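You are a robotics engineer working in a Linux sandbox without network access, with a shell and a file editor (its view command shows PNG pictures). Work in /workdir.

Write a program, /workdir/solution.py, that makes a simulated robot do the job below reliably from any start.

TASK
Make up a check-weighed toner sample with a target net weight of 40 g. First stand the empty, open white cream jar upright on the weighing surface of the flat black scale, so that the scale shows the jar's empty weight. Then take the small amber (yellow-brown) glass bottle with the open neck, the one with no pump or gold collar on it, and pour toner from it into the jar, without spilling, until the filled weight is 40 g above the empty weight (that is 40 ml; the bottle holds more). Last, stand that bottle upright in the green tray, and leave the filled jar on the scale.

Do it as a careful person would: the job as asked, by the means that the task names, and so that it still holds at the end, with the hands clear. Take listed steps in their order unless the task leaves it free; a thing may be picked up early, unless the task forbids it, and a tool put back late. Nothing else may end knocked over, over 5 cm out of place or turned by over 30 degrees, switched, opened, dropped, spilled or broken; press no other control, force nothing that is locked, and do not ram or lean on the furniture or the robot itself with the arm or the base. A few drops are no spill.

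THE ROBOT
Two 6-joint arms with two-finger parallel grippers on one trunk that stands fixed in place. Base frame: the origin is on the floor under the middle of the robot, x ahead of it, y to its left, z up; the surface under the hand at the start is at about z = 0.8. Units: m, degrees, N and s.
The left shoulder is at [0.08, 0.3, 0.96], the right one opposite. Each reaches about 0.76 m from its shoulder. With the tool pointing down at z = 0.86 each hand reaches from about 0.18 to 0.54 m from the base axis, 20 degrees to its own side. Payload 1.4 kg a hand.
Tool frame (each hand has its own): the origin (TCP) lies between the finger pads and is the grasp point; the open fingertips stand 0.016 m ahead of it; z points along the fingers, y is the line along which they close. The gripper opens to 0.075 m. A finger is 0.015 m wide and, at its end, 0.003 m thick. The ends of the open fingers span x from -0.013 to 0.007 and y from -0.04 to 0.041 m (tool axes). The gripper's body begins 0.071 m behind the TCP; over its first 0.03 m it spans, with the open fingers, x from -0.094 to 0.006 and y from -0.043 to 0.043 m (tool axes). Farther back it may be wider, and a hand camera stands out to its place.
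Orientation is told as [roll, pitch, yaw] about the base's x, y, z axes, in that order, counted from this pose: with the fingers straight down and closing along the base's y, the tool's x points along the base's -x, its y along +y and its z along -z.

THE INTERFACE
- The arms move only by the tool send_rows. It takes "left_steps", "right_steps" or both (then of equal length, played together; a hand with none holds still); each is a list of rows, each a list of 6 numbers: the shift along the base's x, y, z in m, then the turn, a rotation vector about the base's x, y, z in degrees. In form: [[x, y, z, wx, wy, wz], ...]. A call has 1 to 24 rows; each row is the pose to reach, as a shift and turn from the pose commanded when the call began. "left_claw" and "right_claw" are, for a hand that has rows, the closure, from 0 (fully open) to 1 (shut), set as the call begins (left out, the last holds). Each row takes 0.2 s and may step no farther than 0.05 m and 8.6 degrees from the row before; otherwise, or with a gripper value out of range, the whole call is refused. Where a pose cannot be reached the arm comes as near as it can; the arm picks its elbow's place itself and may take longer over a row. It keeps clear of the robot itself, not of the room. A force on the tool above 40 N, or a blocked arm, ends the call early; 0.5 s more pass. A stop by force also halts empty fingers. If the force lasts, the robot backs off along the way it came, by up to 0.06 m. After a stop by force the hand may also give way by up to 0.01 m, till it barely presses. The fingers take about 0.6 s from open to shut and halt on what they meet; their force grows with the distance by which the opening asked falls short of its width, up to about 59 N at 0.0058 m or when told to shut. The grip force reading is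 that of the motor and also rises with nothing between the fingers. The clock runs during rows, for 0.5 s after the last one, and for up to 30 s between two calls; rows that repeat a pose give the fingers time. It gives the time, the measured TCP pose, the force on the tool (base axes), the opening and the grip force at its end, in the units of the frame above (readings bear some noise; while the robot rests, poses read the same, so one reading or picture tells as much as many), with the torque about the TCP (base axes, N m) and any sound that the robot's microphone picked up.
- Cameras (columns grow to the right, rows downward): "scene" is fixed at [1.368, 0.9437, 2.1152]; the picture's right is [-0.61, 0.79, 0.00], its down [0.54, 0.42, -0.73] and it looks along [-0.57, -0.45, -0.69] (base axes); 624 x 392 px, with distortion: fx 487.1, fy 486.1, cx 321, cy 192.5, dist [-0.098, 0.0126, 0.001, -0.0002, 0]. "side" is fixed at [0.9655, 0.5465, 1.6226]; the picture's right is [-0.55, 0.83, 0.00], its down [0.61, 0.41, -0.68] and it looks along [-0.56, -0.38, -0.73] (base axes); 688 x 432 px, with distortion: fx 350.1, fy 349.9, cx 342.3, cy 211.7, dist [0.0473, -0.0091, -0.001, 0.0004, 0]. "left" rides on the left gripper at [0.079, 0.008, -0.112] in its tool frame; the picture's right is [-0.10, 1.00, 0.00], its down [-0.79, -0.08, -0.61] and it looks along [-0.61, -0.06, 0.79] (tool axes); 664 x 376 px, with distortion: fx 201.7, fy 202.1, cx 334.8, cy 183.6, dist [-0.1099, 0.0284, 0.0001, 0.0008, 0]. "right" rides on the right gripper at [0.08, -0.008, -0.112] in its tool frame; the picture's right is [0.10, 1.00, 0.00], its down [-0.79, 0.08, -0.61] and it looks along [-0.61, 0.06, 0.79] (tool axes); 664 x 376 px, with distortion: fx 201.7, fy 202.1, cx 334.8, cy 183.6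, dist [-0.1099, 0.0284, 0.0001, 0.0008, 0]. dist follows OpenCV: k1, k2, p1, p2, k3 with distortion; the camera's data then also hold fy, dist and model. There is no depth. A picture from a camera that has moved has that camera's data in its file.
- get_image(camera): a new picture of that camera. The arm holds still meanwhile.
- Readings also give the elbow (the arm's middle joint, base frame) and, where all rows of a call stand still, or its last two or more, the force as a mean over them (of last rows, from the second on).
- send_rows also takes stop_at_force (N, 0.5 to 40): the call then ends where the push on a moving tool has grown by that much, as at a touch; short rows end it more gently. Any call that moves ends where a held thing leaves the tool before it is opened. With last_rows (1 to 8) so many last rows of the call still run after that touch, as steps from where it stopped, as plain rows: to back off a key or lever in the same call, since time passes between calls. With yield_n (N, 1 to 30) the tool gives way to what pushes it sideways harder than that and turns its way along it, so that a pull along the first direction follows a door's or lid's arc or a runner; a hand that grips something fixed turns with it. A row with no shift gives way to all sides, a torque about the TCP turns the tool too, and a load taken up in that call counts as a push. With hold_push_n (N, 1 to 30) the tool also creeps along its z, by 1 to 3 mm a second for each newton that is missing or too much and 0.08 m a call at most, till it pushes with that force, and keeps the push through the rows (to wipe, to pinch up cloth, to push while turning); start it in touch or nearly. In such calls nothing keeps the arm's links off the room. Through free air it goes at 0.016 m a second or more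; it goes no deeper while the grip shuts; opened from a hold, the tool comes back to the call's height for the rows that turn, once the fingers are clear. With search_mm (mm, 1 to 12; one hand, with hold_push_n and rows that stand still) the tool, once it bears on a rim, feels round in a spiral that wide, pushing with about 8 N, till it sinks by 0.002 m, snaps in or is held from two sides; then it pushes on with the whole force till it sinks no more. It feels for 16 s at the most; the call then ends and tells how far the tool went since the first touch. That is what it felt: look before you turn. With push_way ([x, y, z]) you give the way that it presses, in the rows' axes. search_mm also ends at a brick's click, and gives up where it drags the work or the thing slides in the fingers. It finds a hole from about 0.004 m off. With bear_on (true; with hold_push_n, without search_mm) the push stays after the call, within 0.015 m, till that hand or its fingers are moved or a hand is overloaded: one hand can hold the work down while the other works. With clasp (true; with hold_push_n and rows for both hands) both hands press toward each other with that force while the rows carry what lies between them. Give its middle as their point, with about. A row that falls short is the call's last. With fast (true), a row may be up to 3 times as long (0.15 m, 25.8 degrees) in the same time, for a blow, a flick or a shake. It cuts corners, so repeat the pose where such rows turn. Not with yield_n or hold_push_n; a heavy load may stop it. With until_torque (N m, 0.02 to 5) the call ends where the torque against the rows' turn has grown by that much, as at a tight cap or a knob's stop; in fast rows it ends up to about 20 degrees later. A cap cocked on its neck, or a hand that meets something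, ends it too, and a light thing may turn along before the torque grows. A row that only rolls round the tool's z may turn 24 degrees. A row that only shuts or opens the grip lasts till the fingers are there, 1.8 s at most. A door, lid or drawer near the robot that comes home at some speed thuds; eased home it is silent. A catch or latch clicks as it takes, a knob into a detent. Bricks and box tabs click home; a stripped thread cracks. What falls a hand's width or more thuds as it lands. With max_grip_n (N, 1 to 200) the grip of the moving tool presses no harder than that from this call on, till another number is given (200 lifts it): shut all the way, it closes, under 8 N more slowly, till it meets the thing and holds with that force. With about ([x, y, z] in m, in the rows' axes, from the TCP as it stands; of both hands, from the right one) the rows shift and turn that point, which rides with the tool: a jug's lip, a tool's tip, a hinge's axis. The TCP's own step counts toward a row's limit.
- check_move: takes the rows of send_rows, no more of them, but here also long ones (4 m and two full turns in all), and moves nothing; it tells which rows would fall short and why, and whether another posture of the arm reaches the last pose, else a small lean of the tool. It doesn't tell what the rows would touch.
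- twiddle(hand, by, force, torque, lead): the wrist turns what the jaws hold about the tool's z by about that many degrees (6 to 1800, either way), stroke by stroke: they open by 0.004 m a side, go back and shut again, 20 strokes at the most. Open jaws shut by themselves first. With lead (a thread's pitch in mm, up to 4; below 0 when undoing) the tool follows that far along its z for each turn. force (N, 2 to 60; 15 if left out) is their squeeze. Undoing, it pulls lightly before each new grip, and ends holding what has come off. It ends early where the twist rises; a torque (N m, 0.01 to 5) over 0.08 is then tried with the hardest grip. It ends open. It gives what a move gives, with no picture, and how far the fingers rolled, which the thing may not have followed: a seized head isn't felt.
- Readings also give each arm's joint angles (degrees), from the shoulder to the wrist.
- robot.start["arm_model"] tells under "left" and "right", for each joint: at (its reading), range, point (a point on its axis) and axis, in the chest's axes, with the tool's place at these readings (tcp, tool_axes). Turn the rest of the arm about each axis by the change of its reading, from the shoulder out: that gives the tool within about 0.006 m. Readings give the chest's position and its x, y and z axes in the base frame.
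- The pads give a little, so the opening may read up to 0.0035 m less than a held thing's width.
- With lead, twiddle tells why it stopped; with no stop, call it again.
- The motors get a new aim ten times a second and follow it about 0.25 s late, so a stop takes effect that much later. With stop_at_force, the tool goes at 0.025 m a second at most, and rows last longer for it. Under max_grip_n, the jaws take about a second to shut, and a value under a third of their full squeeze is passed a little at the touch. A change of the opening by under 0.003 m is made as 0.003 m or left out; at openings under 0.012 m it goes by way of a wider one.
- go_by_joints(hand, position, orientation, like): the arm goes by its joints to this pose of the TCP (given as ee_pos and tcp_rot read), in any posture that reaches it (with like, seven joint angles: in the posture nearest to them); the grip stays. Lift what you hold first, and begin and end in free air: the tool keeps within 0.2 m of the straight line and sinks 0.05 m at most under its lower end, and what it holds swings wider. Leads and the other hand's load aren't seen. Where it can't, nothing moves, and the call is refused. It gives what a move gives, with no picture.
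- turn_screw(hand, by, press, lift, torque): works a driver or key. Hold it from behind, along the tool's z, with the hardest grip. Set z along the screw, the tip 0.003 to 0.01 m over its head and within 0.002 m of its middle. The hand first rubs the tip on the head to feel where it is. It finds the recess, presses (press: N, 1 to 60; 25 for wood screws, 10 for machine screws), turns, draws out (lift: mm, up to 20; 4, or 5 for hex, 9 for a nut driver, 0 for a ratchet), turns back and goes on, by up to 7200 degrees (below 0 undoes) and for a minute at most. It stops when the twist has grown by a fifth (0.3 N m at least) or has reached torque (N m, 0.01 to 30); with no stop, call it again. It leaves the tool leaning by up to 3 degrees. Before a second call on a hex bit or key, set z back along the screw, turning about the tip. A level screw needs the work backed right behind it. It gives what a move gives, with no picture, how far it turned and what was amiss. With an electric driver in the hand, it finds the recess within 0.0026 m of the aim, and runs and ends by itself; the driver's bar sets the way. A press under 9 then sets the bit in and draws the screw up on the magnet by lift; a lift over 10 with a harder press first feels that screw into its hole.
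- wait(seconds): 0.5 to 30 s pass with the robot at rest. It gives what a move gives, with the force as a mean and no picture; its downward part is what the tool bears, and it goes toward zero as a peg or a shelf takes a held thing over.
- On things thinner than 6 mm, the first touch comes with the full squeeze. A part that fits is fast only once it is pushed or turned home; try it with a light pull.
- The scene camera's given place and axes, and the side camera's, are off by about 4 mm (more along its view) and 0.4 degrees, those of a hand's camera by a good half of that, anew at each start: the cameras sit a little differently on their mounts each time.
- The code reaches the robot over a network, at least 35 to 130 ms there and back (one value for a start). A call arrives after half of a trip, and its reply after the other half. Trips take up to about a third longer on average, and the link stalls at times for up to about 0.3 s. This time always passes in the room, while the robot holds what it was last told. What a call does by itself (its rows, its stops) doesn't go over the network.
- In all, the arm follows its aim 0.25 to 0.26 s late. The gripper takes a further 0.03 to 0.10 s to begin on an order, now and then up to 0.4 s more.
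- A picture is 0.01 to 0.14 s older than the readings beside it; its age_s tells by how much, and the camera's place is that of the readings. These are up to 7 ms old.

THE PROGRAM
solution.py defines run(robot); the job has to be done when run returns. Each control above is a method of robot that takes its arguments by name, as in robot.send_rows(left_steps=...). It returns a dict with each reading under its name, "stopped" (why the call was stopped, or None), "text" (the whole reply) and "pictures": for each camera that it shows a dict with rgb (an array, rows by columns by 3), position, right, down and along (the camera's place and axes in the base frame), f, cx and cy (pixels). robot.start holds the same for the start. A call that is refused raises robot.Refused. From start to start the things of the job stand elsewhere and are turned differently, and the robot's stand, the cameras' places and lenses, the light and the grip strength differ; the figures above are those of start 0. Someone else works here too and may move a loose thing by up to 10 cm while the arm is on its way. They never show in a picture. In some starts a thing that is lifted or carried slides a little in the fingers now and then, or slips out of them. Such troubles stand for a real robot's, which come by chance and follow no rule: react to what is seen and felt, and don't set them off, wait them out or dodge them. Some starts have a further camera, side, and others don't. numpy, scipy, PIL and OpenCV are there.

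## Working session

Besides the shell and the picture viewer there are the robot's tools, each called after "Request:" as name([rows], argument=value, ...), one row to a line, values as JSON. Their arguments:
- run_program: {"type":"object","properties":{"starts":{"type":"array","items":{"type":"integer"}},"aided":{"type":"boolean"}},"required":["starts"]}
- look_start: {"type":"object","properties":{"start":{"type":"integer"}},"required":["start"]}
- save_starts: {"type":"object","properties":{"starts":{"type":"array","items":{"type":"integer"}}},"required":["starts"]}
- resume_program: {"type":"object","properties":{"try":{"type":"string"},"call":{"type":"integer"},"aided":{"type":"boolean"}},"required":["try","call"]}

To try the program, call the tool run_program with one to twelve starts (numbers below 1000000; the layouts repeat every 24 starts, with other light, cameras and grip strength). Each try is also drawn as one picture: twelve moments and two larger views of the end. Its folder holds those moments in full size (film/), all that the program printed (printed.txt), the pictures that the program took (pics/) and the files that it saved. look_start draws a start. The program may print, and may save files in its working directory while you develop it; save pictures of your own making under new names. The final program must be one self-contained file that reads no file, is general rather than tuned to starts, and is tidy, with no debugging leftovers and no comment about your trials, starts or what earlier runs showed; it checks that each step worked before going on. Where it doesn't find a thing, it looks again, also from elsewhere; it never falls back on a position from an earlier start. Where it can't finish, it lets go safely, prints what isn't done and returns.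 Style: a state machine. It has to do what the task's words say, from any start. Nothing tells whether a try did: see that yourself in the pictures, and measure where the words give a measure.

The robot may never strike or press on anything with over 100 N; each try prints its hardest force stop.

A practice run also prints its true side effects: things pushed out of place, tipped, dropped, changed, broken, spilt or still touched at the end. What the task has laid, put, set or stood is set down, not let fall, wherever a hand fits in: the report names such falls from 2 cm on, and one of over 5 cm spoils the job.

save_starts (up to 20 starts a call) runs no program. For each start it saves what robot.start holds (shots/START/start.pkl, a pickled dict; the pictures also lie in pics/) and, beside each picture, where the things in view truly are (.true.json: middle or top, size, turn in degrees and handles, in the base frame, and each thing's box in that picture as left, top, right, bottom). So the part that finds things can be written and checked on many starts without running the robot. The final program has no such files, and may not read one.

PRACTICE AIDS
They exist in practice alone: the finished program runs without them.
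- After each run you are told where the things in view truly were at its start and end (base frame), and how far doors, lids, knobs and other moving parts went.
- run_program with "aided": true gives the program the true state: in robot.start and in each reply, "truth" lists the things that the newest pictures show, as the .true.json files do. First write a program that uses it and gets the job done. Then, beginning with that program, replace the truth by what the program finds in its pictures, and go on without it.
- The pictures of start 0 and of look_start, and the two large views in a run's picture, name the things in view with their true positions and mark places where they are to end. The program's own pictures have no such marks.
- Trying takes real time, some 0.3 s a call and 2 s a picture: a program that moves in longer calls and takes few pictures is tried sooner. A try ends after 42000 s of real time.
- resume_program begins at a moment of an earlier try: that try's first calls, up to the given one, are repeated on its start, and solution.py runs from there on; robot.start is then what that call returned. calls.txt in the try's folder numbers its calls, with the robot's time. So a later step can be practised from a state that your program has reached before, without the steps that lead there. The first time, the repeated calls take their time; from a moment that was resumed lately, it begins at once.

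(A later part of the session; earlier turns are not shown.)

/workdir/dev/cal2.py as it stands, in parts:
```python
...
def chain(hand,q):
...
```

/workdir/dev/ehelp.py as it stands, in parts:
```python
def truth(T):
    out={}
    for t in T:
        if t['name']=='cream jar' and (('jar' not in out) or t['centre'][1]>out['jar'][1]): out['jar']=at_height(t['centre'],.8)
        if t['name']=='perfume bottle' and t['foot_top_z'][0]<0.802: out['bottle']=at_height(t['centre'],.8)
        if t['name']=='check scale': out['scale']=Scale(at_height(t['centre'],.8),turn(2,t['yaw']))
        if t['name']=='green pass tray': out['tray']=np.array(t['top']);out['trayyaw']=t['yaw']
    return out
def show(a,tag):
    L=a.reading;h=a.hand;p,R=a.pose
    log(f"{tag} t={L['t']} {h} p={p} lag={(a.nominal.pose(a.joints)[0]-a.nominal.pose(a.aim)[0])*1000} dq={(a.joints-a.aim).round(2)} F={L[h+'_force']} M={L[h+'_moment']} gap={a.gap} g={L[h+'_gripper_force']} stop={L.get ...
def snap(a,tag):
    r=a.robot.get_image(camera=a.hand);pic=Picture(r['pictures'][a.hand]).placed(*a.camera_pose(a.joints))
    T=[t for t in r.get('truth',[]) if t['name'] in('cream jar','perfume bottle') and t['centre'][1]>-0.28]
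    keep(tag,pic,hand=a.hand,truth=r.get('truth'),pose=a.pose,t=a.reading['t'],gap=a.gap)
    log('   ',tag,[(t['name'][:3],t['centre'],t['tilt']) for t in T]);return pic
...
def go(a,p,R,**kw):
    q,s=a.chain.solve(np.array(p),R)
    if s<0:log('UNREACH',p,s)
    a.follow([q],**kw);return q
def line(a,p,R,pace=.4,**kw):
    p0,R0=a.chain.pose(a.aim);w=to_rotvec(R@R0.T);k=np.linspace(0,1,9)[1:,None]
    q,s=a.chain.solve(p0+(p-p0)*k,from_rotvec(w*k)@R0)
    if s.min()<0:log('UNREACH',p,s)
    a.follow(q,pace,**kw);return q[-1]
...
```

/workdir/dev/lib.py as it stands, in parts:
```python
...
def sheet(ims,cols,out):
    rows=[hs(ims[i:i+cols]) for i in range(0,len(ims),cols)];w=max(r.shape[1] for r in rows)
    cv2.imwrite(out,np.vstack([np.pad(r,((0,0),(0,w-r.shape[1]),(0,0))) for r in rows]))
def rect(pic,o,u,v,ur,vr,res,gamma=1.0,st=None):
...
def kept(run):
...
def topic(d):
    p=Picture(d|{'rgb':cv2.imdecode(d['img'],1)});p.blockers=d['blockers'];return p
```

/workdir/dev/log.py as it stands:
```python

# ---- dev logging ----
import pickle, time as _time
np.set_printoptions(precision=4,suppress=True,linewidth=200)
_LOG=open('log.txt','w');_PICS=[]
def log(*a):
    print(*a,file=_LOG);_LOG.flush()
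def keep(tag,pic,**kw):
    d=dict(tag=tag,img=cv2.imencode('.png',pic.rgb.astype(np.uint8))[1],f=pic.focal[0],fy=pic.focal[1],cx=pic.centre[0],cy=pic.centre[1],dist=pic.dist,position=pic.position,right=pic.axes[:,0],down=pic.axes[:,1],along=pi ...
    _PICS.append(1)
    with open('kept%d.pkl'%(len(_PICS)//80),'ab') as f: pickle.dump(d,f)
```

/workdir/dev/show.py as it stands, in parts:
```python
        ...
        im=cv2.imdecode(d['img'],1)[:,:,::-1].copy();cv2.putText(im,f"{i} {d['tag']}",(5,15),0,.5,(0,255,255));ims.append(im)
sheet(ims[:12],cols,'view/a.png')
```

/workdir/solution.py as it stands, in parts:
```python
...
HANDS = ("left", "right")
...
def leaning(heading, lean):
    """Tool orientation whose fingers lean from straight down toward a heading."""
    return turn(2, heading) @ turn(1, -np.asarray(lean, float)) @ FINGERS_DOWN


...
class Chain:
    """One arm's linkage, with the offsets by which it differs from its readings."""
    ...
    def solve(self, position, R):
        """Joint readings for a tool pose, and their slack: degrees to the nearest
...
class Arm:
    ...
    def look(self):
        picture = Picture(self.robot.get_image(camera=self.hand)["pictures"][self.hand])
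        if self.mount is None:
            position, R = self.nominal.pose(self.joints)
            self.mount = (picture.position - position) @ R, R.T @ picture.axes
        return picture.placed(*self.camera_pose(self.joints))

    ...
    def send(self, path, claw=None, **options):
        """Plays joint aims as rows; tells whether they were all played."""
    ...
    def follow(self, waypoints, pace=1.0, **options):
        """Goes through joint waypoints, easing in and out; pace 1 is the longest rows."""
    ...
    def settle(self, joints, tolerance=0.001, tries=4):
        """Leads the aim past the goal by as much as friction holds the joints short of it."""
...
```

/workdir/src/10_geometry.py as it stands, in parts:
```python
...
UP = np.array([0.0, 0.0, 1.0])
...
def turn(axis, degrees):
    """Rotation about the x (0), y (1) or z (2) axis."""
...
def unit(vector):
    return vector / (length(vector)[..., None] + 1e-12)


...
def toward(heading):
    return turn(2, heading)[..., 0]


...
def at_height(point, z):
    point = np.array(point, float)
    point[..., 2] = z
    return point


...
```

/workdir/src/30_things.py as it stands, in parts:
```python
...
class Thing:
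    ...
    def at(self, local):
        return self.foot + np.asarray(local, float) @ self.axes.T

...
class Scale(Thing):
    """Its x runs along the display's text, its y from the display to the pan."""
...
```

```bash
cd /workdir; grep -v "pour [0-9.]* [ab] \|    down" runs/009_start11/log.txt | sed 's/ M=.*gap/ gap/; s/ stop=None//; s/ dq=.*F=/ F=/' | cut -c1-170 | tail -n +14; grep -n "SHORT\|UNREACH\|MOVED\|shut\|bottle [nals]" runs/009_start2/log.txt | cut -c1-250 | head -30
cat > dev/disp.py <<'E'
from lib import *
K=kept(sys.argv[1]);ims=[]
sc=[t for d in K for t in (d.get('truth') or []) if t['name']=='check scale'][0];scale=Scale(at_height(sc['centre'],.8),turn(2,sc['yaw']))
for d in K:
    if d['tag'].startswith(('pour','reader','done')) and d['hand']!='side':
        im=rect(topic(d),scale.at(scale.DISPLAY),scale.axes[:,0],-scale.axes[:,1],(-.04,.04),(-.02,.02),.0005)
        b=[t['tilt'] for t in d['truth'] if t['name']=='perfume bottle' and t['tilt']>20]
        cv2.putText(im,f"{d['tag'][4:]} {b}",(2,10),0,.4,(0,255,255));ims.append(im)
sheet(ims,10,'view/a.png')
E
python3 dev/disp.py 009_start11
```

```text
right True 1.5709351579885462 [-0.1 -0.1  0.3  0.8  1.2 -1.1  1.9  4.1 -0.5 -1.1 -0.3  0.2 -0.  -0.2  0. ]
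    jar near [('cre', [0.408, -0.277, 0.828], 0), ('per', [0.469, 0.303, 0.844], 0)]
MOVED jar
    jar near [('cre', [0.408, -0.277, 0.828], 0), ('per', [0.469, 0.303, 0.844], 0)]
    jar at [('cre', [0.408, -0.277, 0.828], 0), ('per', [0.469, 0.303, 0.844], 0)]
shut t=76.0 right p=[ 0.4082 -0.2776  0.8321] lag=[-2.9042 -0.8078 -2.1651] F=[0.5, -0.1, 0.1] gap=0.0666 g=25.6
    jar shut [('cre', [0.408, -0.276, 0.828], 0), ('per', [0.469, 0.303, 0.844], 0)]
lift t=78.5 right p=[ 0.4046 -0.2776  0.9235] lag=[-3.3293 -0.6289 -8.641 ] F=[-0.8, 0.7, -4.1] gap=0.0666 g=25.5
    jar lift [('cre', [0.404, -0.277, 0.92], 1), ('per', [0.469, 0.303, 0.844], 0)]
over t=83.7 right p=[ 0.4227 -0.0166  0.8752] lag=[-0.2505 -0.5924  5.2674] F=[0.7, 0.1, 1.2] gap=0.0666 g=25.2
down t=84.5 right p=[ 0.4232 -0.0168  0.871 ] lag=[ 0.2426 -0.7977  5.0734] F=[1.2, 0.6, 2.6] gap=0.0666 g=25.9
down t=85.3 right p=[ 0.4232 -0.0166  0.8672] lag=[ 0.2359 -0.503   5.1796] F=[-0.1, -0.3, 2.3] gap=0.0666 g=25.7
down t=86.2 right p=[ 0.4233 -0.0163  0.8629] lag=[ 0.3292 -0.2082  4.8859] F=[-0.2, 0.6, 1.4] gap=0.0666 g=25.3
down t=87.0 right p=[ 0.4231 -0.0168  0.8585] lag=[ 0.1227 -0.7133  4.4924] F=[0.1, -0.3, 0.7] gap=0.0666 g=25.6
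down t=87.9 right p=[ 0.4237 -0.0166  0.8544] lag=[ 0.7162 -0.5182  4.3991] F=[0.0, 0.1, 1.7] gap=0.0666 g=25.5
down t=88.7 right p=[ 0.4241 -0.0162  0.8514] lag=[ 1.1099 -0.1232  5.4059] F=[0.1, -0.1, 1.5] gap=0.0666 g=25.8
down t=89.6 right p=[ 0.425  -0.0146  0.8503] lag=[2.0037 1.472  8.4129] F=[-0.8, -2.5, 2.2] gap=0.0666 g=25.6
down t=90.5 right p=[ 0.4268 -0.0134  0.8505] lag=[ 3.7977  2.6673 12.6201] F=[1.7, 1.1, 3.9] gap=0.0665 g=25.5
down t=91.3 right p=[ 0.4289 -0.013   0.8502] lag=[ 5.8917  3.0627 16.3274] F=[1.5, 1.1, 5.5] gap=0.0665 g=25.5
open t=93.2 right p=[ 0.429  -0.0126  0.8508] lag=[ 5.9917  3.3627 16.9274] F=[0.6, -0.5, 0.6] gap=0.075 g=0.0
    left it [('cre', [0.428, -0.014, 0.846], 0), ('per', [0.469, 0.303, 0.844], 0)]
    reader [('cre', [0.428, -0.014, 0.846], 0), ('per', [0.469, 0.303, 0.844], 0)]
    bottle near [('cre', [0.428, -0.014, 0.846], 0), ('per', [0.469, 0.303, 0.844], 0)]
    bottle at [('cre', [0.428, -0.014, 0.846], 0), ('per', [0.469, 0.303, 0.844], 0)]
shut t=111.6 left p=[0.4673 0.3031 0.8433] lag=[ 1.8826 -0.1175  3.3803] F=[-1.4, -0.2, 1.7] gap=0.0426 g=35.9
    bottle shut [('cre', [0.428, -0.014, 0.846], 0), ('per', [0.468, 0.3, 0.844], 0)]
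lift t=114.0 left p=[0.4612 0.3035 0.9301] lag=[ -7.6511   0.485  -15.1142] F=[0.3, -0.7, -4.2] gap=0.0426 g=37.2
    bottle lift [('cre', [0.428, -0.014, 0.846], 0), ('per', [0.461, 0.3, 0.93], 2)]
az 60 16.29363451048438
    bottle 30 [('cre', [0.428, -0.014, 0.846], 0), ('per', [0.401, -0.055, 0.93], 56)]
    bottle 55 [('cre', [0.428, -0.014, 0.846], 0), ('per', [0.399, -0.061, 0.895], 59)]
    reader 55 [('cre', [0.428, -0.014, 0.846], 0), ('per', [0.399, -0.061, 0.895], 59)]
pour 63.0 t=127.0 left p=[ 0.4    -0.0576  0.8863] lag=[ -1.3341   2.4507 -11.2192] F=[5.4, -4.6, -1.1] gap=0.0426 g=36.1
    pour 63.0 c [('cre', [0.428, -0.014, 0.846], 0), ('per', [0.399, -0.061, 0.889], 62)]
pour 64.5 t=131.2 left p=[ 0.4003 -0.0585  0.887 ] lag=[ -0.881    1.7462 -11.652 ] F=[3.6, -3.4, -1.2] gap=0.0426 g=36.4
    pour 64.5 c [('cre', [0.428, -0.014, 0.846], 0), ('per', [0.399, -0.062, 0.89], 64)]
pour 66.0 t=135.3 left p=[ 0.4004 -0.0586  0.8891] lag=[ -0.6426   1.81   -10.6855] F=[1.1, -1.5, -1.2] gap=0.0426 g=36.0
    pour 66.0 c [('cre', [0.428, -0.014, 0.846], 0), ('per', [0.399, -0.062, 0.893], 65)]
    reader 66.0 [('cre', [0.428, -0.014, 0.846], 0), ('per', [0.399, -0.062, 0.893], 65)]
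pour 67.5 t=139.6 left p=[ 0.4005 -0.0594  0.8915] lag=[-0.5188  1.1421 -9.5191] F=[1.4, -2.4, -1.8] gap=0.0426 g=36.0
    pour 67.5 c [('cre', [0.428, -0.014, 0.846], 0), ('per', [0.399, -0.063, 0.895], 67)]
pour 69.0 t=143.7 left p=[ 0.4005 -0.0588  0.8902] lag=[ -0.4098   1.8427 -11.9518] F=[-1.2, 0.3, -1.7] gap=0.0426 g=36.0
    pour 69.0 c [('cre', [0.428, -0.014, 0.846], 0), ('per', [0.4, -0.062, 0.894], 68)]
pour 70.5 t=147.8 left p=[ 0.4007 -0.0591  0.8923] lag=[ -0.1157   1.6118 -10.9827] F=[9.4, -6.6, -0.8] gap=0.0426 g=35.7
    pour 70.5 c [('cre', [0.428, -0.014, 0.846], 0), ('per', [0.399, -0.062, 0.895], 70)]
pour 72.0 t=151.9 left p=[ 0.3998 -0.0587  0.8902] lag=[ -0.9367   2.1497 -14.3112] F=[0.4, -0.9, -1.9] gap=0.0426 g=35.9
    pour 72.0 c [('cre', [0.428, -0.014, 0.846], 0), ('per', [0.399, -0.062, 0.894], 71)]
    reader 72.0 [('cre', [0.428, -0.014, 0.846], 0), ('per', [0.399, -0.062, 0.894], 71)]
pour 73.5 t=156.2 left p=[ 0.3992 -0.0591  0.8927] lag=[ -1.4728   1.7565 -13.0362] F=[1.0, -1.9, -1.7] gap=0.0426 g=36.0
    pour 73.5 c [('cre', [0.428, -0.014, 0.846], 0), ('per', [0.398, -0.062, 0.897], 72)]
pour 75.0 t=160.3 left p=[ 0.4006 -0.0591  0.894 ] lag=[ -0.0241   1.7324 -12.857 ] F=[3.7, -3.2, -0.5] gap=0.0426 g=36.0
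    pour 75.0 c [('cre', [0.428, -0.014, 0.846], 0), ('per', [0.399, -0.062, 0.898], 74)]
pour 76.5 t=164.5 left p=[ 0.4013 -0.0594  0.8973] lag=[  0.7093   1.4777 -10.6728] F=[8.8, -5.0, -1.1] gap=0.0426 g=35.6
    pour 76.5 c [('cre', [0.428, -0.014, 0.846], 0), ('per', [0.4, -0.062, 0.901], 75)]
pour 78.0 t=168.7 left p=[ 0.4007 -0.0596  0.8996] lag=[ 0.0273  1.1925 -9.5827] F=[8.9, -5.4, 0.2] gap=0.0426 g=35.8
    pour 78.0 c [('cre', [0.428, -0.014, 0.846], 0), ('per', [0.4, -0.062, 0.903], 77)]
    reader 78.0 [('cre', [0.428, -0.014, 0.846], 0), ('per', [0.4, -0.062, 0.903], 77)]
pour 79.5 t=172.9 left p=[ 0.4006 -0.0601  0.9006] lag=[-0.0703  0.6772 -9.6858] F=[4.9, -1.9, -0.5] gap=0.0426 g=35.3
    pour 79.5 c [('cre', [0.428, -0.014, 0.846], 0), ('per', [0.4, -0.063, 0.905], 78)]
pour 81.0 t=177.1 left p=[ 0.4005 -0.0593  0.9009] lag=[ -0.1834   1.332  -10.5815] F=[5.2, -3.0, -2.3] gap=0.0426 g=35.9
    pour 81.0 c [('cre', [0.428, -0.014, 0.846], 0), ('per', [0.4, -0.062, 0.905], 80)]
pour 82.5 t=181.2 left p=[ 0.3998 -0.0593  0.9016] lag=[ -0.9122   1.1571 -11.0688] F=[4.7, -3.0, -1.3] gap=0.0426 g=36.0
    pour 82.5 c [('cre', [0.428, -0.014, 0.846], 0), ('per', [0.399, -0.062, 0.906], 81)]
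pour 84.0 t=185.4 left p=[ 0.4002 -0.0589  0.9051] lag=[-0.5567  1.453  -8.747 ] F=[-0.7, -0.3, -2.1] gap=0.0426 g=35.4
    pour 84.0 c [('cre', [0.428, -0.014, 0.846], 0), ('per', [0.399, -0.061, 0.91], 83)]
    reader 84.0 [('cre', [0.428, -0.014, 0.846], 0), ('per', [0.399, -0.061, 0.91], 83)]
pour 85.5 t=189.7 left p=[ 0.4011 -0.0592  0.9077] lag=[ 0.1829  1.0199 -7.3152] F=[2.9, -1.7, -0.4] gap=0.0426 g=35.3
    pour 85.5 c [('cre', [0.428, -0.014, 0.846], 0), ('per', [0.401, -0.062, 0.913], 84)]
pour 87.0 t=193.8 left p=[ 0.4015 -0.0597  0.9122] lag=[ 0.5066  0.3582 -3.8726] F=[1.3, -0.2, 0.0] gap=0.0426 g=35.5
    pour 87.0 c [('cre', [0.428, -0.014, 0.846], 0), ('per', [0.401, -0.062, 0.917], 86)]
pour 88.5 t=197.9 left p=[ 0.4013 -0.0596  0.9124] lag=[ 0.2144  0.1683 -4.8184] F=[-0.5, -0.2, 0.7] gap=0.0424 g=35.7
    pour 88.5 c [('cre', [0.428, -0.014, 0.846], 0), ('per', [0.401, -0.062, 0.917], 87)]
pour 90.0 t=202.0 left p=[ 0.4027 -0.059   0.9143] lag=[ 1.506   0.5505 -4.0518] F=[4.0, -1.0, 0.3] gap=0.0424 g=35.2
    pour 90.0 c [('cre', [0.428, -0.014, 0.846], 0), ('per', [0.402, -0.061, 0.919], 89)]
    reader 90.0 [('cre', [0.428, -0.014, 0.846], 0), ('per', [0.402, -0.061, 0.919], 89)]
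pour 91.5 t=206.2 left p=[ 0.4028 -0.0588  0.9179] lag=[ 1.4814  0.5053 -1.5719] F=[-0.9, -0.4, 0.7] gap=0.0424 g=36.1
    pour 91.5 c [('cre', [0.428, -0.014, 0.846], 0), ('per', [0.403, -0.061, 0.923], 90)]
pour 93.0 t=210.3 left p=[ 0.4016 -0.0583  0.9173] lag=[ 0.1405  0.6332 -3.278 ] F=[-0.1, -1.1, 0.0] gap=0.0424 g=35.3
    pour 93.0 c [('cre', [0.428, -0.014, 0.846], 0), ('per', [0.402, -0.06, 0.923], 92)]
pour 94.5 t=214.5 left p=[ 0.4014 -0.0584  0.9193] lag=[-0.3168  0.2346 -2.4692] F=[-8.1, 2.1, -0.7] gap=0.0424 g=35.0
    pour 94.5 c [('cre', [0.428, -0.014, 0.846], 0), ('per', [0.401, -0.06, 0.925], 93)]
pour 96.0 t=218.6 left p=[ 0.4014 -0.0582  0.9203] lag=[-0.4907  0.11   -2.5447] F=[-3.8, 1.0, -0.1] gap=0.0424 g=35.0
    pour 96.0 c [('cre', [0.428, -0.014, 0.846], 0), ('per', [0.402, -0.06, 0.926], 95)]
    reader 96.0 [('cre', [0.428, -0.014, 0.846], 0), ('per', [0.402, -0.06, 0.926], 95)]
pour 97.5 t=222.8 left p=[ 0.4015 -0.058   0.9214] lag=[-0.4812 -0.04   -2.5036] F=[-3.7, 0.6, -0.8] gap=0.0423 g=34.9
    pour 97.5 c [('cre', [0.428, -0.014, 0.846], 0), ('per', [0.402, -0.06, 0.927], 96)]
pour 99.0 t=226.9 left p=[ 0.4016 -0.0577  0.9225] lag=[-0.5886 -0.1148 -2.545 ] F=[-7.8, 2.4, -0.7] gap=0.0423 g=35.1
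    pour 99.0 c [('cre', [0.428, -0.014, 0.846], 0), ('per', [0.402, -0.059, 0.928], 98)]
pour 100.5 t=231.1 left p=[ 0.4012 -0.0565  0.9225] lag=[-1.2131  0.5861 -3.5681] F=[-7.9, 2.1, -0.8] gap=0.0423 g=34.7
    pour 100.5 c [('cre', [0.428, -0.014, 0.846], 0), ('per', [0.402, -0.058, 0.928], 99)]
pour 102.0 t=235.2 left p=[ 0.401  -0.0567  0.9229] lag=[-1.6549 -0.1366 -4.272 ] F=[-8.9, 2.2, -2.3] gap=0.0423 g=34.6
    pour 102.0 c [('cre', [0.428, -0.014, 0.846], 0), ('per', [0.402, -0.058, 0.929], 101)]
    reader 102.0 [('cre', [0.428, -0.014, 0.846], 0), ('per', [0.402, -0.058, 0.929], 101)]
pour 103.5 t=239.4 left p=[ 0.4013 -0.0562  0.9247] lag=[-1.5142 -0.0821 -3.5556] F=[-6.4, 1.2, -0.3] gap=0.0423 g=34.4
    pour 103.5 c [('cre', [0.428, -0.014, 0.846], 0), ('per', [0.403, -0.058, 0.93], 102)]
pour 105.0 t=243.5 left p=[ 0.4026 -0.0561  0.9256] lag=[-0.5915 -0.4498 -3.6181] F=[0.5, -0.8, -0.1] gap=0.0423 g=34.6
    pour 105.0 c [('cre', [0.428, -0.014, 0.846], 0), ('per', [0.403, -0.057, 0.931], 104)]
pour 106.5 t=247.6 left p=[ 0.4018 -0.0554  0.9261] lag=[-1.687  -0.2387 -4.1584] F=[-8.3, 1.1, -0.9] gap=0.0423 g=34.4
    pour 106.5 c [('cre', [0.428, -0.014, 0.846], 0), ('per', [0.402, -0.056, 0.932], 105)]
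    done [('cre', [0.428, -0.014, 0.846], 0), ('per', [0.402, -0.058, 0.89], 60)]
    done [('cre', [0.428, -0.014, 0.846], 0), ('per', [0.4, -0.057, 0.932], 57)]
UNREACH [ 0.671 -0.001  0.919] -4.638154603998911
over t=263.9 left p=[ 0.6669 -0.0014  0.8707] lag=[-4.1555 -0.4289  1.6775] F=[-3.1, 0.8, 0.1] gap=0.0419 g=32.0
down t=264.7 left p=[ 0.6655 -0.001   0.8579] lag=[-5.4777 -0.0182 -7.2251] F=[-6.7, 3.9, -0.6] gap=0.0419 g=32.2
down t=265.6 left p=[ 0.6662 -0.001   0.857 ] lag=[-4.7975 -0.0086 -4.0268] F=[-6.7, 2.9, -0.6] gap=0.0419 g=31.6
down t=266.4 left p=[ 0.667  -0.0015  0.8521] lag=[-4.0153 -0.5    -4.9279] F=[5.6, -3.1, 0.3] gap=0.0419 g=32.0
down t=267.3 left p=[ 0.6695 -0.0026  0.8497] lag=[-1.5317 -1.5922 -3.3285] F=[-3.1, 1.0, -0.4] gap=0.0419 g=31.5
down t=268.1 left p=[ 0.6719 -0.0042  0.8497] lag=[ 0.8532 -3.1849  0.7713] F=[-1.7, 0.0, 0.4] gap=0.0417 g=31.3
down t=269.1 left p=[ 0.6736 -0.0051  0.8502] lag=[ 2.5391 -4.0781  5.2715] F=[13.6, -6.2, 0.6] gap=0.0417 g=31.8
down t=269.9 left p=[ 0.6753 -0.0054  0.8491] lag=[ 4.126  -4.3718  8.172 ] F=[-5.2, 1.7, 1.2] gap=0.0417 g=31.0
down t=271.0 left p=[ 0.6758 -0.0059  0.85  ] lag=[ 4.6136 -4.8658 13.0728] F=[13.2, -5.7, 1.9] gap=0.0417 g=31.2
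down t=271.8 left p=[ 0.6769 -0.0062  0.8496] lag=[ 5.702  -5.1602 16.7739] F=[10.2, -4.8, 2.5] gap=0.0417 g=31.4
open t=274.1 left p=[ 0.6761 -0.0072  0.8498] lag=[ 4.902  -6.1602 16.9739] F=[-5.5, 2.5, 0.0] gap=0.0748 g=0.1
    left it [('cre', [0.428, -0.014, 0.846], 0), ('per', [0.671, -0.01, 0.848], 0)]
17:shut t=65.3 right p=[ 0.4529 -0.266   0.832 ] lag=[ 1.0782 -1.0101  1.1514] dq=[-0.21 -0.05 -0.19  0.08 -0.13  0.02] F=[-1.0, -0.3, 0.6] M=[0.03, -0.01, 0.02] gap=0.066 g=23.1 stop=None
18:    jar shut [('cre', [0.452, -0.266, 0.828], 0), ('per', [0.494, 0.3, 0.844], 0)]
43:    bottle near [('cre', [0.485, 0.035, 0.846], 0), ('per', [0.494, 0.3, 0.844], 0)]
44:    bottle at [('cre', [0.485, 0.035, 0.846], 0), ('per', [0.494, 0.3, 0.844], 0)]
45:shut t=100.6 left p=[0.495  0.2992 0.8456] lag=[ 2.836  -0.7035  5.3996] dq=[ 0.2  -0.55  0.11 -0.74  0.28 -0.05] F=[-1.8, -0.4, 1.7] M=[0.04, -0.04, 0.07] gap=0.0424 g=36.4 stop=None
46:    bottle shut [('cre', [0.485, 0.035, 0.846], 0), ('per', [0.493, 0.297, 0.844], 0)]
47:SHORT stopped in row 8 (left hand): the held thing left the tool; the commanded pose is now the measured one []
49:    bottle lift [('cre', [0.485, 0.035, 0.846], 0), ('per', [0.49, 0.3, 0.844], 0)]
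51:UNREACH [ 0.4709 -0.0104  0.928 ] -2.6191303672937636
53:UNREACH [ 0.4708 -0.0109  0.8894] [-0.0922  2.0433  3.9497  5.7004  6.9803  7.9828  8.9626  9.9193]
184:UNREACH [ 0.4709 -0.0104  0.928 ] [10.2408  9.0786  7.8934  6.6856  4.9866  2.7888  0.3242 -2.6191]
186:UNREACH [0.72  0.078 0.919] -12.8949522891188
187:UNREACH [0.72  0.078 0.869] [-0.7591 -1.5528 -2.3808 -3.2428 -4.1384 -5.0672 -6.029  -7.0233]
208:SHORT None [('left hand out of reach, approached as far as the arm can', 'row 1 (row 1: joint 3 at its end (1 is at the shoulder); short by 0.003 m and 0.0 degrees)')]
210:SHORT None [('left hand out of reach, approached as far as the arm can', 'row 4 (row 4: joint 3 at its end (1 is at the shoulder); short by 0.039 m and 3.0 degrees)')]
```

View /workdir/view/a.png

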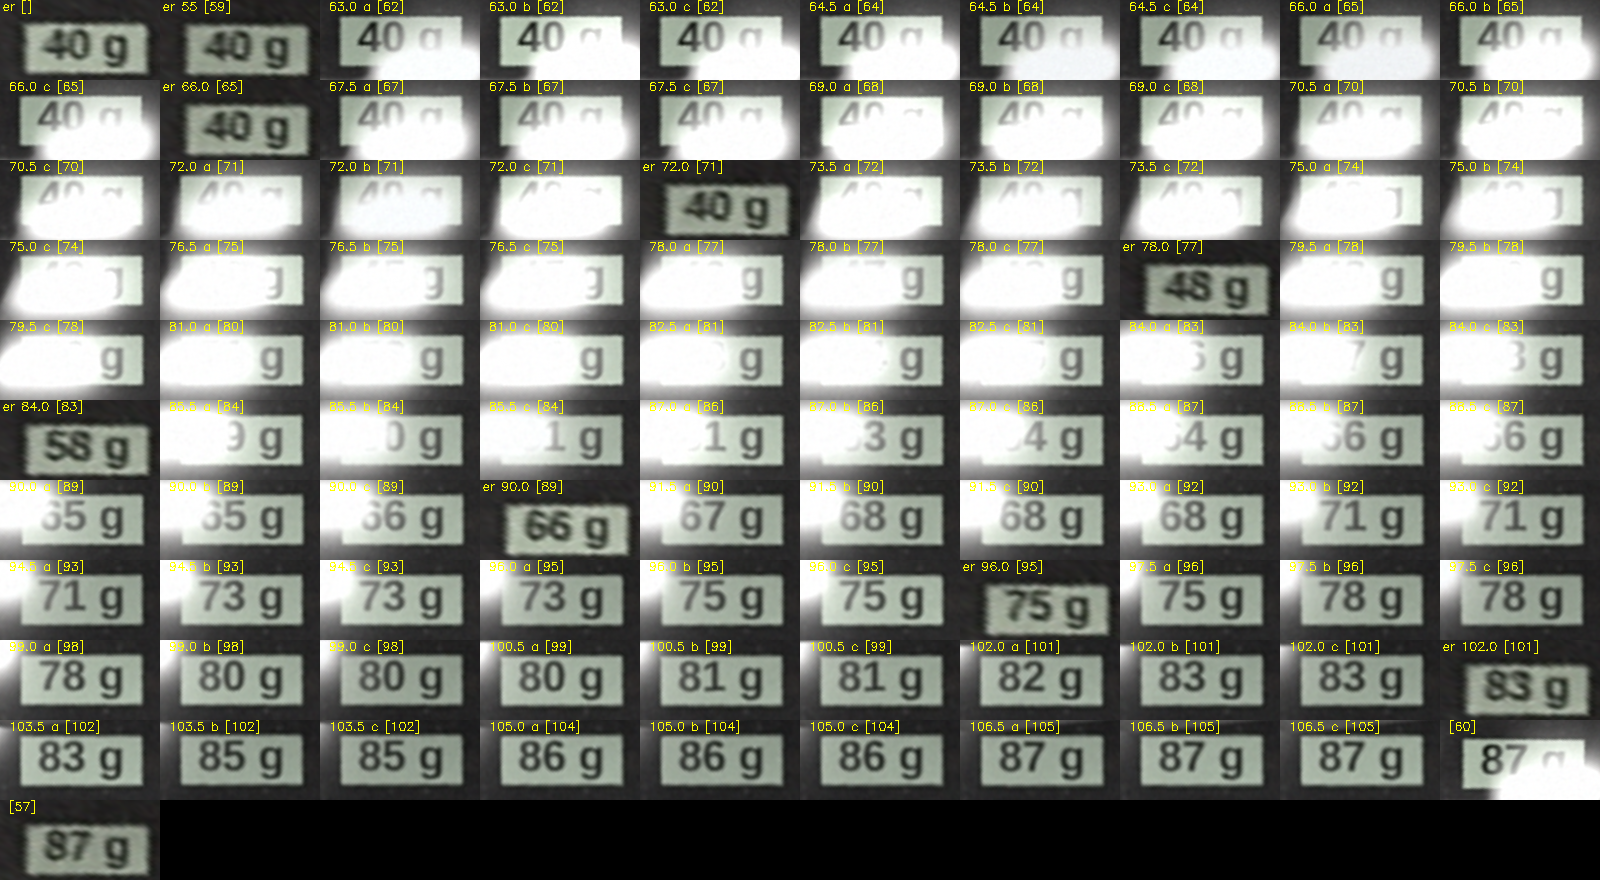

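```bash
cd /workdir && cat > dev/v2.py <<'E'
from lib import *
K=kept('009_start11');ims=[];J=np.array([.428,-.014,.818])
for d in K:
    if d['hand']=='right' and d['tag'].startswith(('reader','done')):
        p=topic(d);u=unit(np.cross(J-p.position,UP));v=unit(np.cross(J-p.position,u))
        im=rect(p,J+[0,0,.04],u,v,(-.1,.1),(-.09,.09),.0005,.7);cv2.putText(im,d['tag'],(2,12),0,.5,(0,255,255));ims.append(im)
for d in K:
    if d['hand']=='left' and d['tag'] in('pour 72.0 c','pour 81.0 c','pour 90.0 c','pour 99.0 c','done'):
        p=topic(d);im=rect(p,J+[0,0,.056],np.array([0,-1,0.]),np.array([-1,0,0.]),(-.1,.1),(-.09,.09),.0005,.7);cv2.putText(im,d['tag'],(2,12),0,.5,(0,255,255));ims.append(im)
sheet(ims,5,'view/a.png')
E
python3 dev/v2.py; ls runs/009_start11/film
```

```text
00_0s.png
01_18s.png
02_44s.png
03_62s.png
04_78s.png
05_96s.png
06_121s.png
07_145s.png
08_172s.png
09_202s.png
10_254s.png
11_284s.png
```

View /workdir/view/a.png

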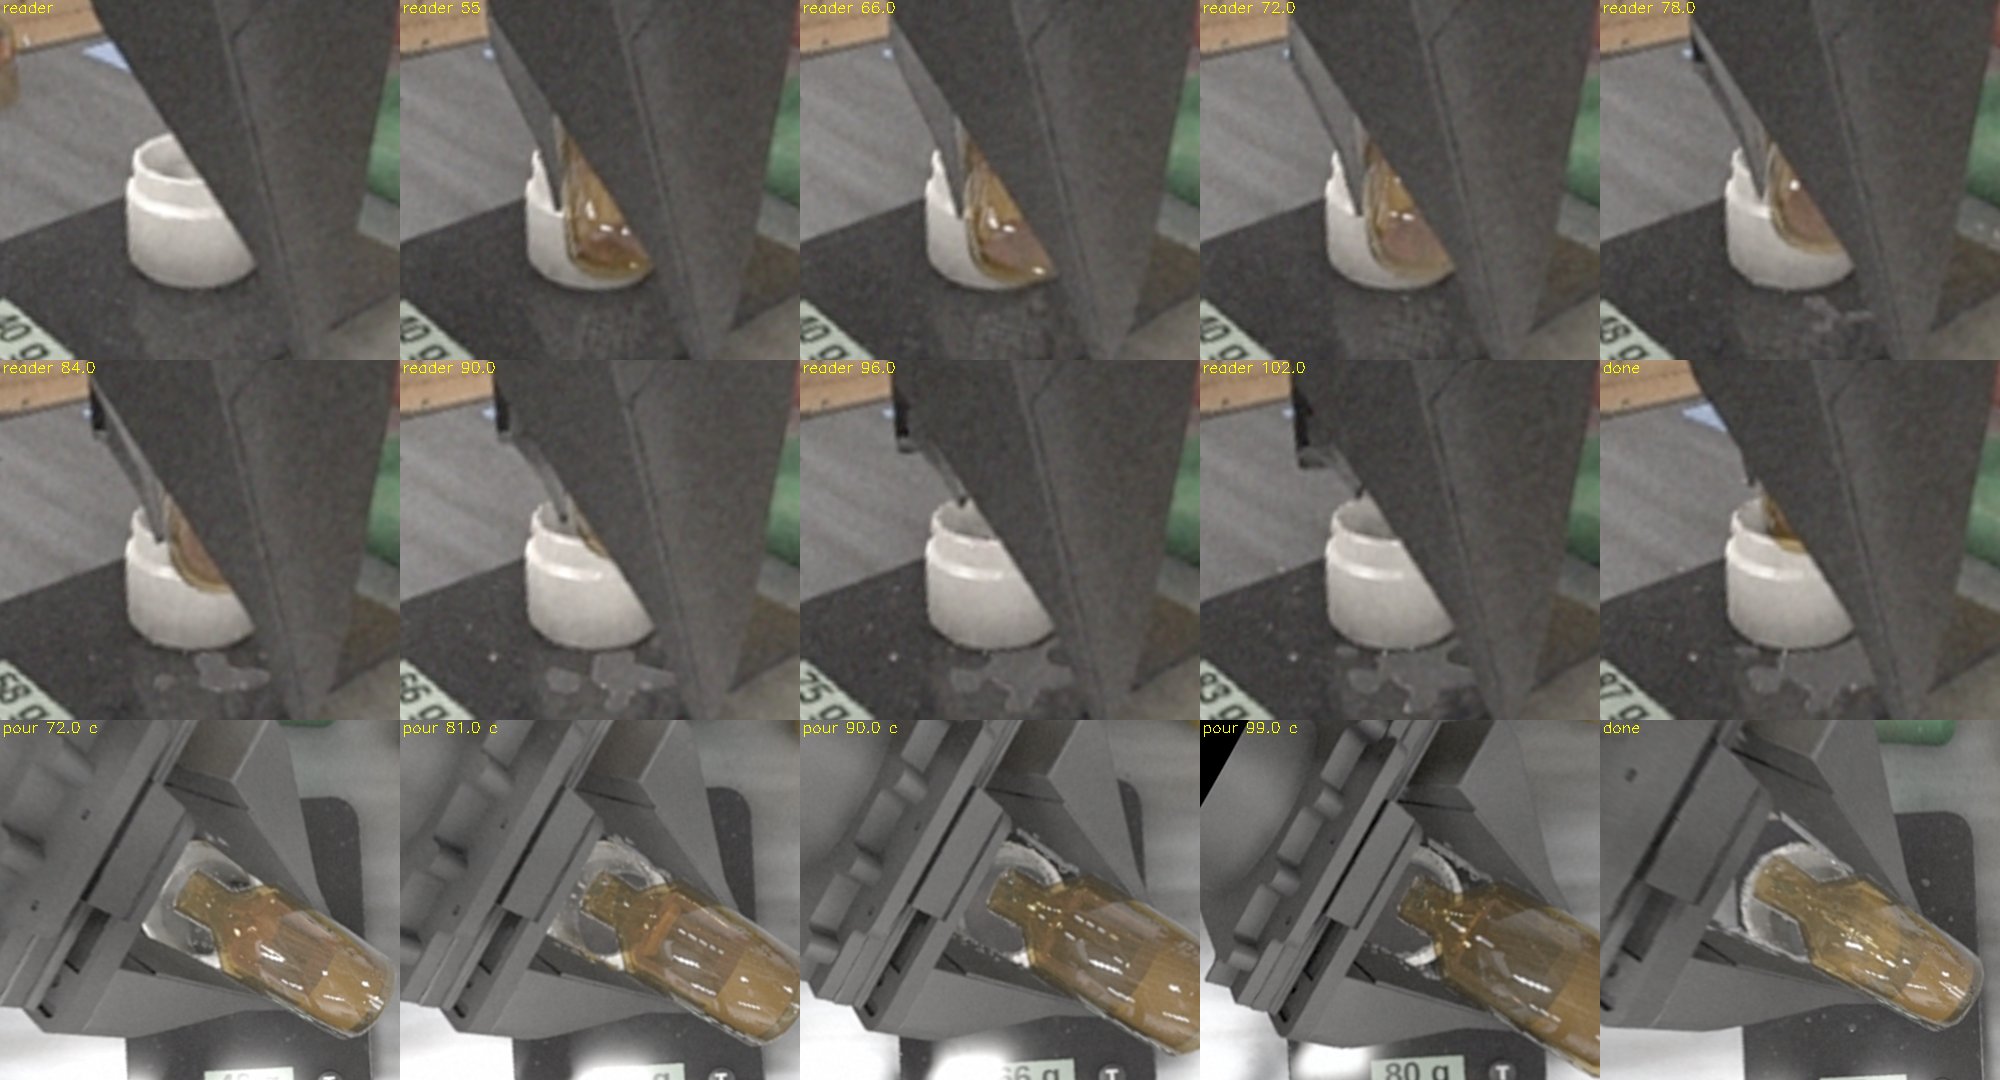

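View /workdir/runs/009_start11/film.png

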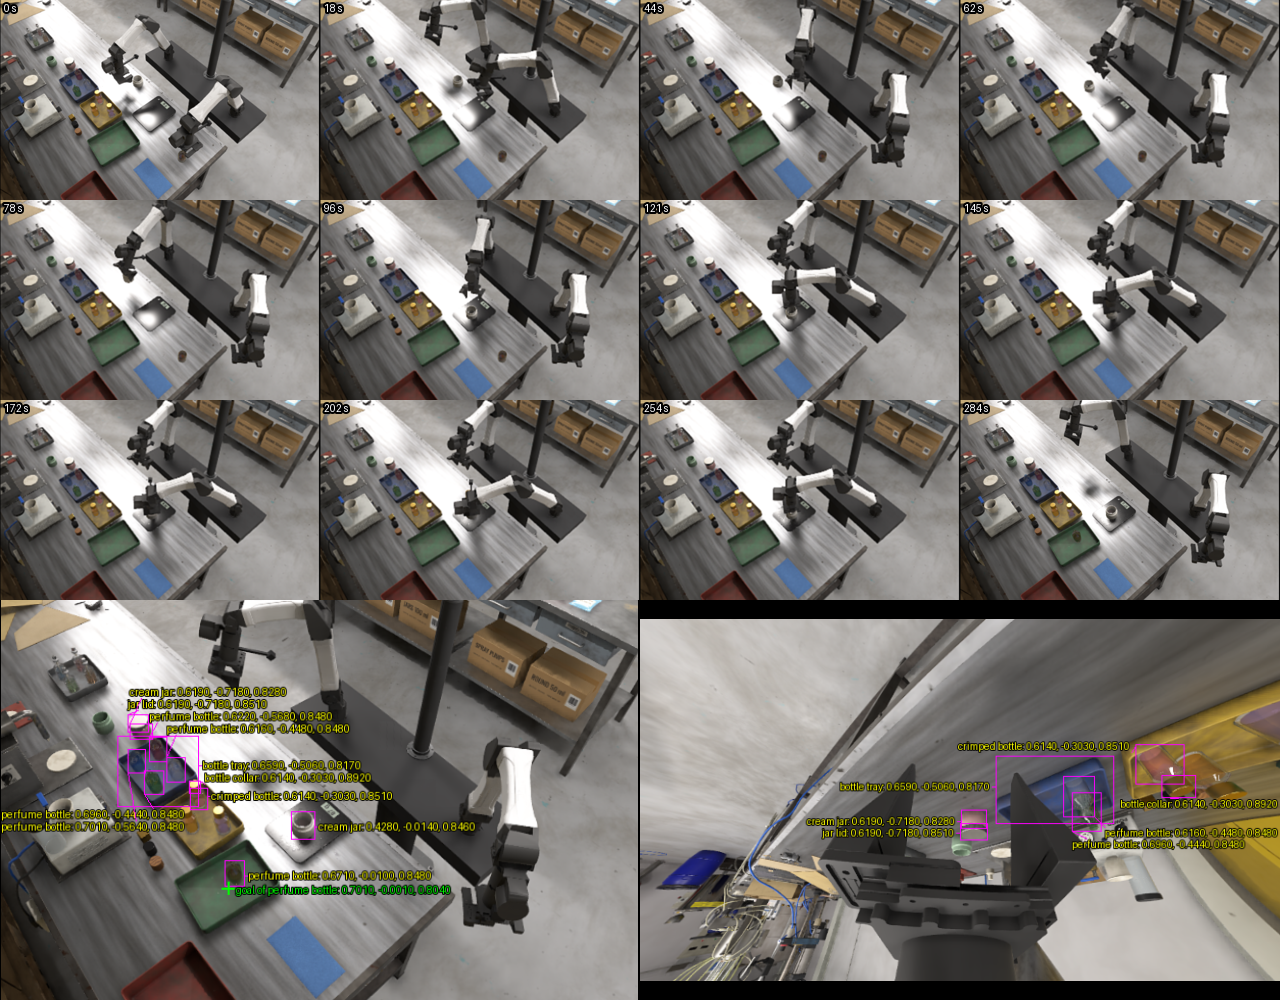

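```bash
cd /workdir && cat > dev/v2.py <<'E'
from lib import *
K=kept('009_start11');ims=[];J=np.array([.428,-.014,.818])
for d in K:
    if d['hand']=='right' and d['tag'] in('reader 72.0','reader 78.0','reader 84.0','reader 90.0','reader 96.0','done'):
        p=topic(d)
        im=rect(p,J,toward(60),toward(-30),(-.13,.0),(-.06,.06),.0003,.6,.02);cv2.putText(im,d['tag'],(2,32),0,.5,(0,255,255));ims.append(im)
sheet(ims,3,'view/a.png')
E
python3 dev/v2.py; awk '$2>120 && $2<128' runs/009_start11/calls.txt
```

```text
98 121.3 s send_rows
99 121.4 s get_image
100 123.0 s send_rows
101 123.7 s send_rows
102 124.5 s send_rows
103 125.3 s send_rows
104 126.0 s send_rows
105 126.1 s get_image
106 126.2 s get_image
107 126.3 s get_image
108 127.0 s send_rows
109 127.1 s get_image
```

View /workdir/view/a.png

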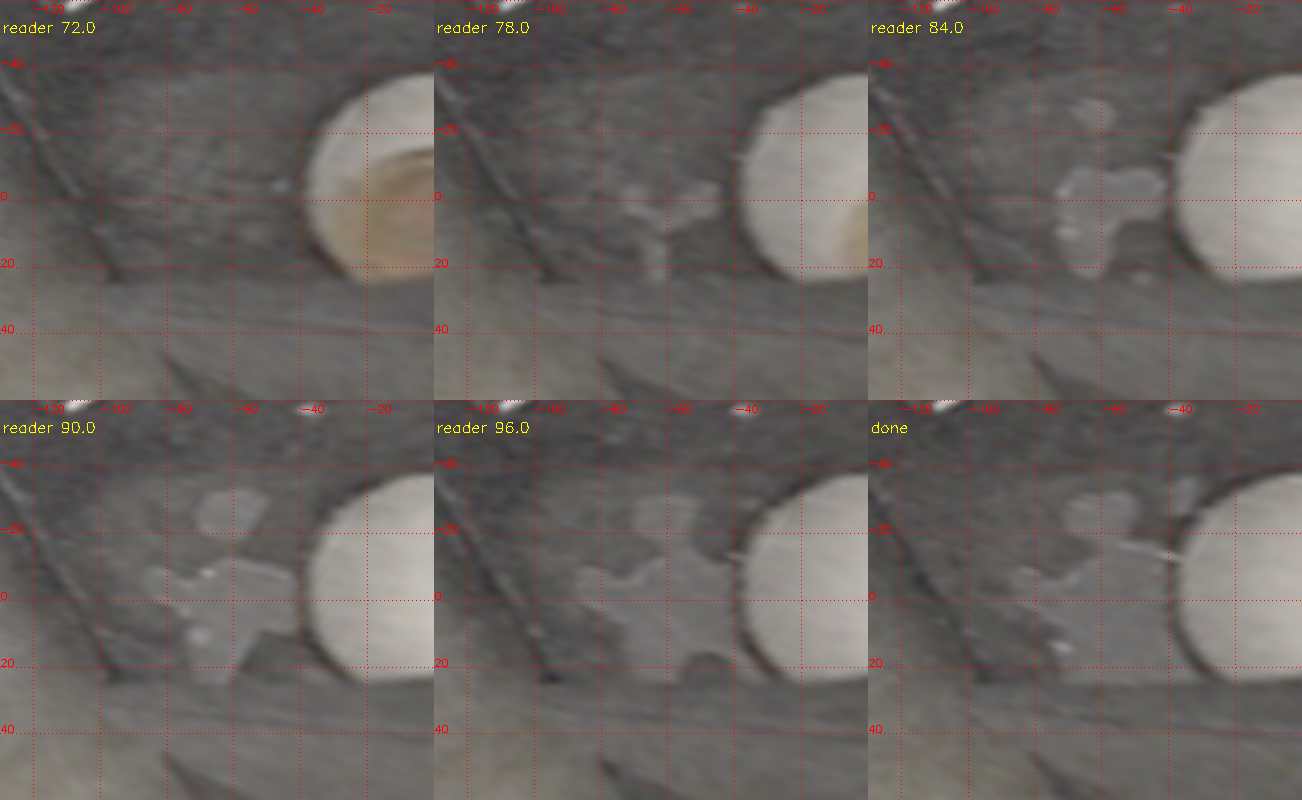

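```bash
cd /workdir && grep "^left True\|^right True" runs/009_start11/log.txt | awk '{print $1}' | uniq -c; grep "^left True" runs/009_start11/log.txt | tail -1
cat > dev/e7.py <<'E'
def run(robot):
    reading=dict(robot.start)
    L,Rr=arms=[Arm(robot,reading,h) for h in HANDS]
    for a,e in zip(arms,ERR):
        a.look();a.error=np.array(e)/([1]*6+[1e3]*6+[1]*3);a.chain=Chain(a.hand,a.error)
    a=L;lean=50;P=np.array([.428,-.014,.818]);az=45
    def pour(th,up=UPP):
        A=az;lip=P+[0,0,.056+up]+toward(A)*OFF;Rb=turn(2,A)@turn(1,th)
        return lip-Rb@[.008-.004,0,.043-.002],Rb@leaning(0,lean)
    q=line(a,*pour(64,.05));
    R=leaning(75,40);go(Rr,np.array([.49,-.24,.97])-R@Rr.mount[0],R)
    q=line(a,*pour(68,UPP+.008));a.settle(q);snap(Rr,'reader 68');bias=a.aim-q
    for th in TH:
        q=a.chain.solve(*pour(th,UPP+.008*max(0,(90-th)/22)))[0];a.send([q+bias]);show(a,f'pour {th}')
        snap(Rr,f'reader {th} a');reading.update(robot.wait(seconds=2.0))
    snap(Rr,'reader end');snap(a,'pour end')
    a.follow([a.chain.solve(*pour(th,.035))[0]+bias for th in range(90,59,-5)],.8);line(a,*pour(58,.07));snap(Rr,'done')
E
python3 - <<'E'
import re
t=open('runs/009_start11/log.txt').read()
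e=[[float(x) for x in re.findall(h+r' True \S+ \[(.*)\]',t)[-1].split()] for h in('left','right')]
open('dev/err11.py','w').write(f'ERR={e}\n')
E
(cat src/*.py dev/log.py dev/ehelp.py dev/err11.py dev/e7.py; echo "OFF=.008;UPP=.02;TH=np.arange(70,97,2.)") > solution.py
```

```text
      6 left
      6 right
left True 0.8758067307172145 [-0.1 -0.1  0.3  0.7  2.7 -0.4 -2.  -6.9 -1.3  0.4 -0.7  0.   0.1 -0.   0. ]
```

Request:
resume_program(try="009_start11", call=107, aided=true)

```text
start 11: the program ran to its end; ended at 187 s after 55 calls; force stops 0; side effects: used bottle tipped; used bottle is still touched; picture: runs/010_start11/film.png
truly, at the start (base frame, m): cream jar middle [0.341, -0.276, 0.828], turned 67.0 degrees; check scale pan top [0.423, -0.016, 0.818], turned -87.0 degrees; perfume bottle middle [0.469, 0.303, 0.844], turned 12.0 degrees; green pass tray top [0.701, -0.001, 0.804], turned -3.0 degrees; bottle collar middle [0.614, -0.303, 0.892], turned -117.0 degrees; crimped bottle middle [0.614, -0.303, 0.851], turned -117.0 degrees; bottle collar middle [0.608, -0.173, 0.892], turned -169.0 degrees; check scale tare button middle [0.322, -0.076, 0.819], slid to -0.0 (shut 0.0, open 0.002); crimped bottle middle [0.608, -0.173, 0.851], turned -169.0 degrees; perfume bottle middle [0.616, -0.448, 0.848], turned 75.0 degrees; collar tray middle [0.646, -0.236, 0.817], turned -87.0 degrees; wiping cloth middle [0.657, 0.285, 0.801], its own corners [[0.698, 0.387, 0.801], [0.696, 0.387, 0.803], [0.703, 0.189, 0.803], [0.705, 0.188, 0.801]], 54% lying open; bottle collar middle [0.681, -0.234, 0.892], turned -11.0 degrees; crimped bottle middle [0.681, -0.234, 0.851], turned -11.0 degrees; check scale middle [0.405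, -0.017, 0.809], turned -87.0 degrees; perfume bottle middle [0.696, -0.444, 0.848], turned -180.0 degrees
truly, at the end (base frame, m): cream jar middle [0.43, -0.012, 0.846], turned 105.0 degrees; check scale pan top [0.423, -0.016, 0.818], turned -87.0 degrees; perfume bottle middle [0.407, -0.035, 0.92], turned 64.0 degrees; green pass tray top [0.701, -0.001, 0.804], turned -3.0 degrees; check scale middle [0.405, -0.017, 0.809], turned -87.0 degrees; bottle collar middle [0.608, -0.173, 0.892], turned -169.0 degrees; check scale tare button middle [0.322, -0.076, 0.819], slid to -0.0 (shut 0.0, open 0.002); crimped bottle middle [0.608, -0.173, 0.851], turned -169.0 degrees; bottle collar middle [0.681, -0.234, 0.892], turned -11.0 degrees; bottle collar middle [0.614, -0.303, 0.892], turned -117.0 degrees; collar tray middle [0.646, -0.236, 0.817], turned -87.0 degrees; crimped bottle middle [0.681, -0.234, 0.851], turned -11.0 degrees; crimped bottle middle [0.614, -0.303, 0.851], turned -117.0 degrees; pass tray middle [0.701, -0.001, 0.817], turned -3.0 degrees; spare bottle cap middle [0.824, -0.188, 0.815], turned -137.0 degrees; spare bottle cap middle [0.817, -0.243, 0.817], turned -157.0 degrees
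truly, parts that move: check scale tare button slides from 0 (shut) to 2 (open) mm: -0 at the start, -0 to -0 on the way, -0 at the end
```

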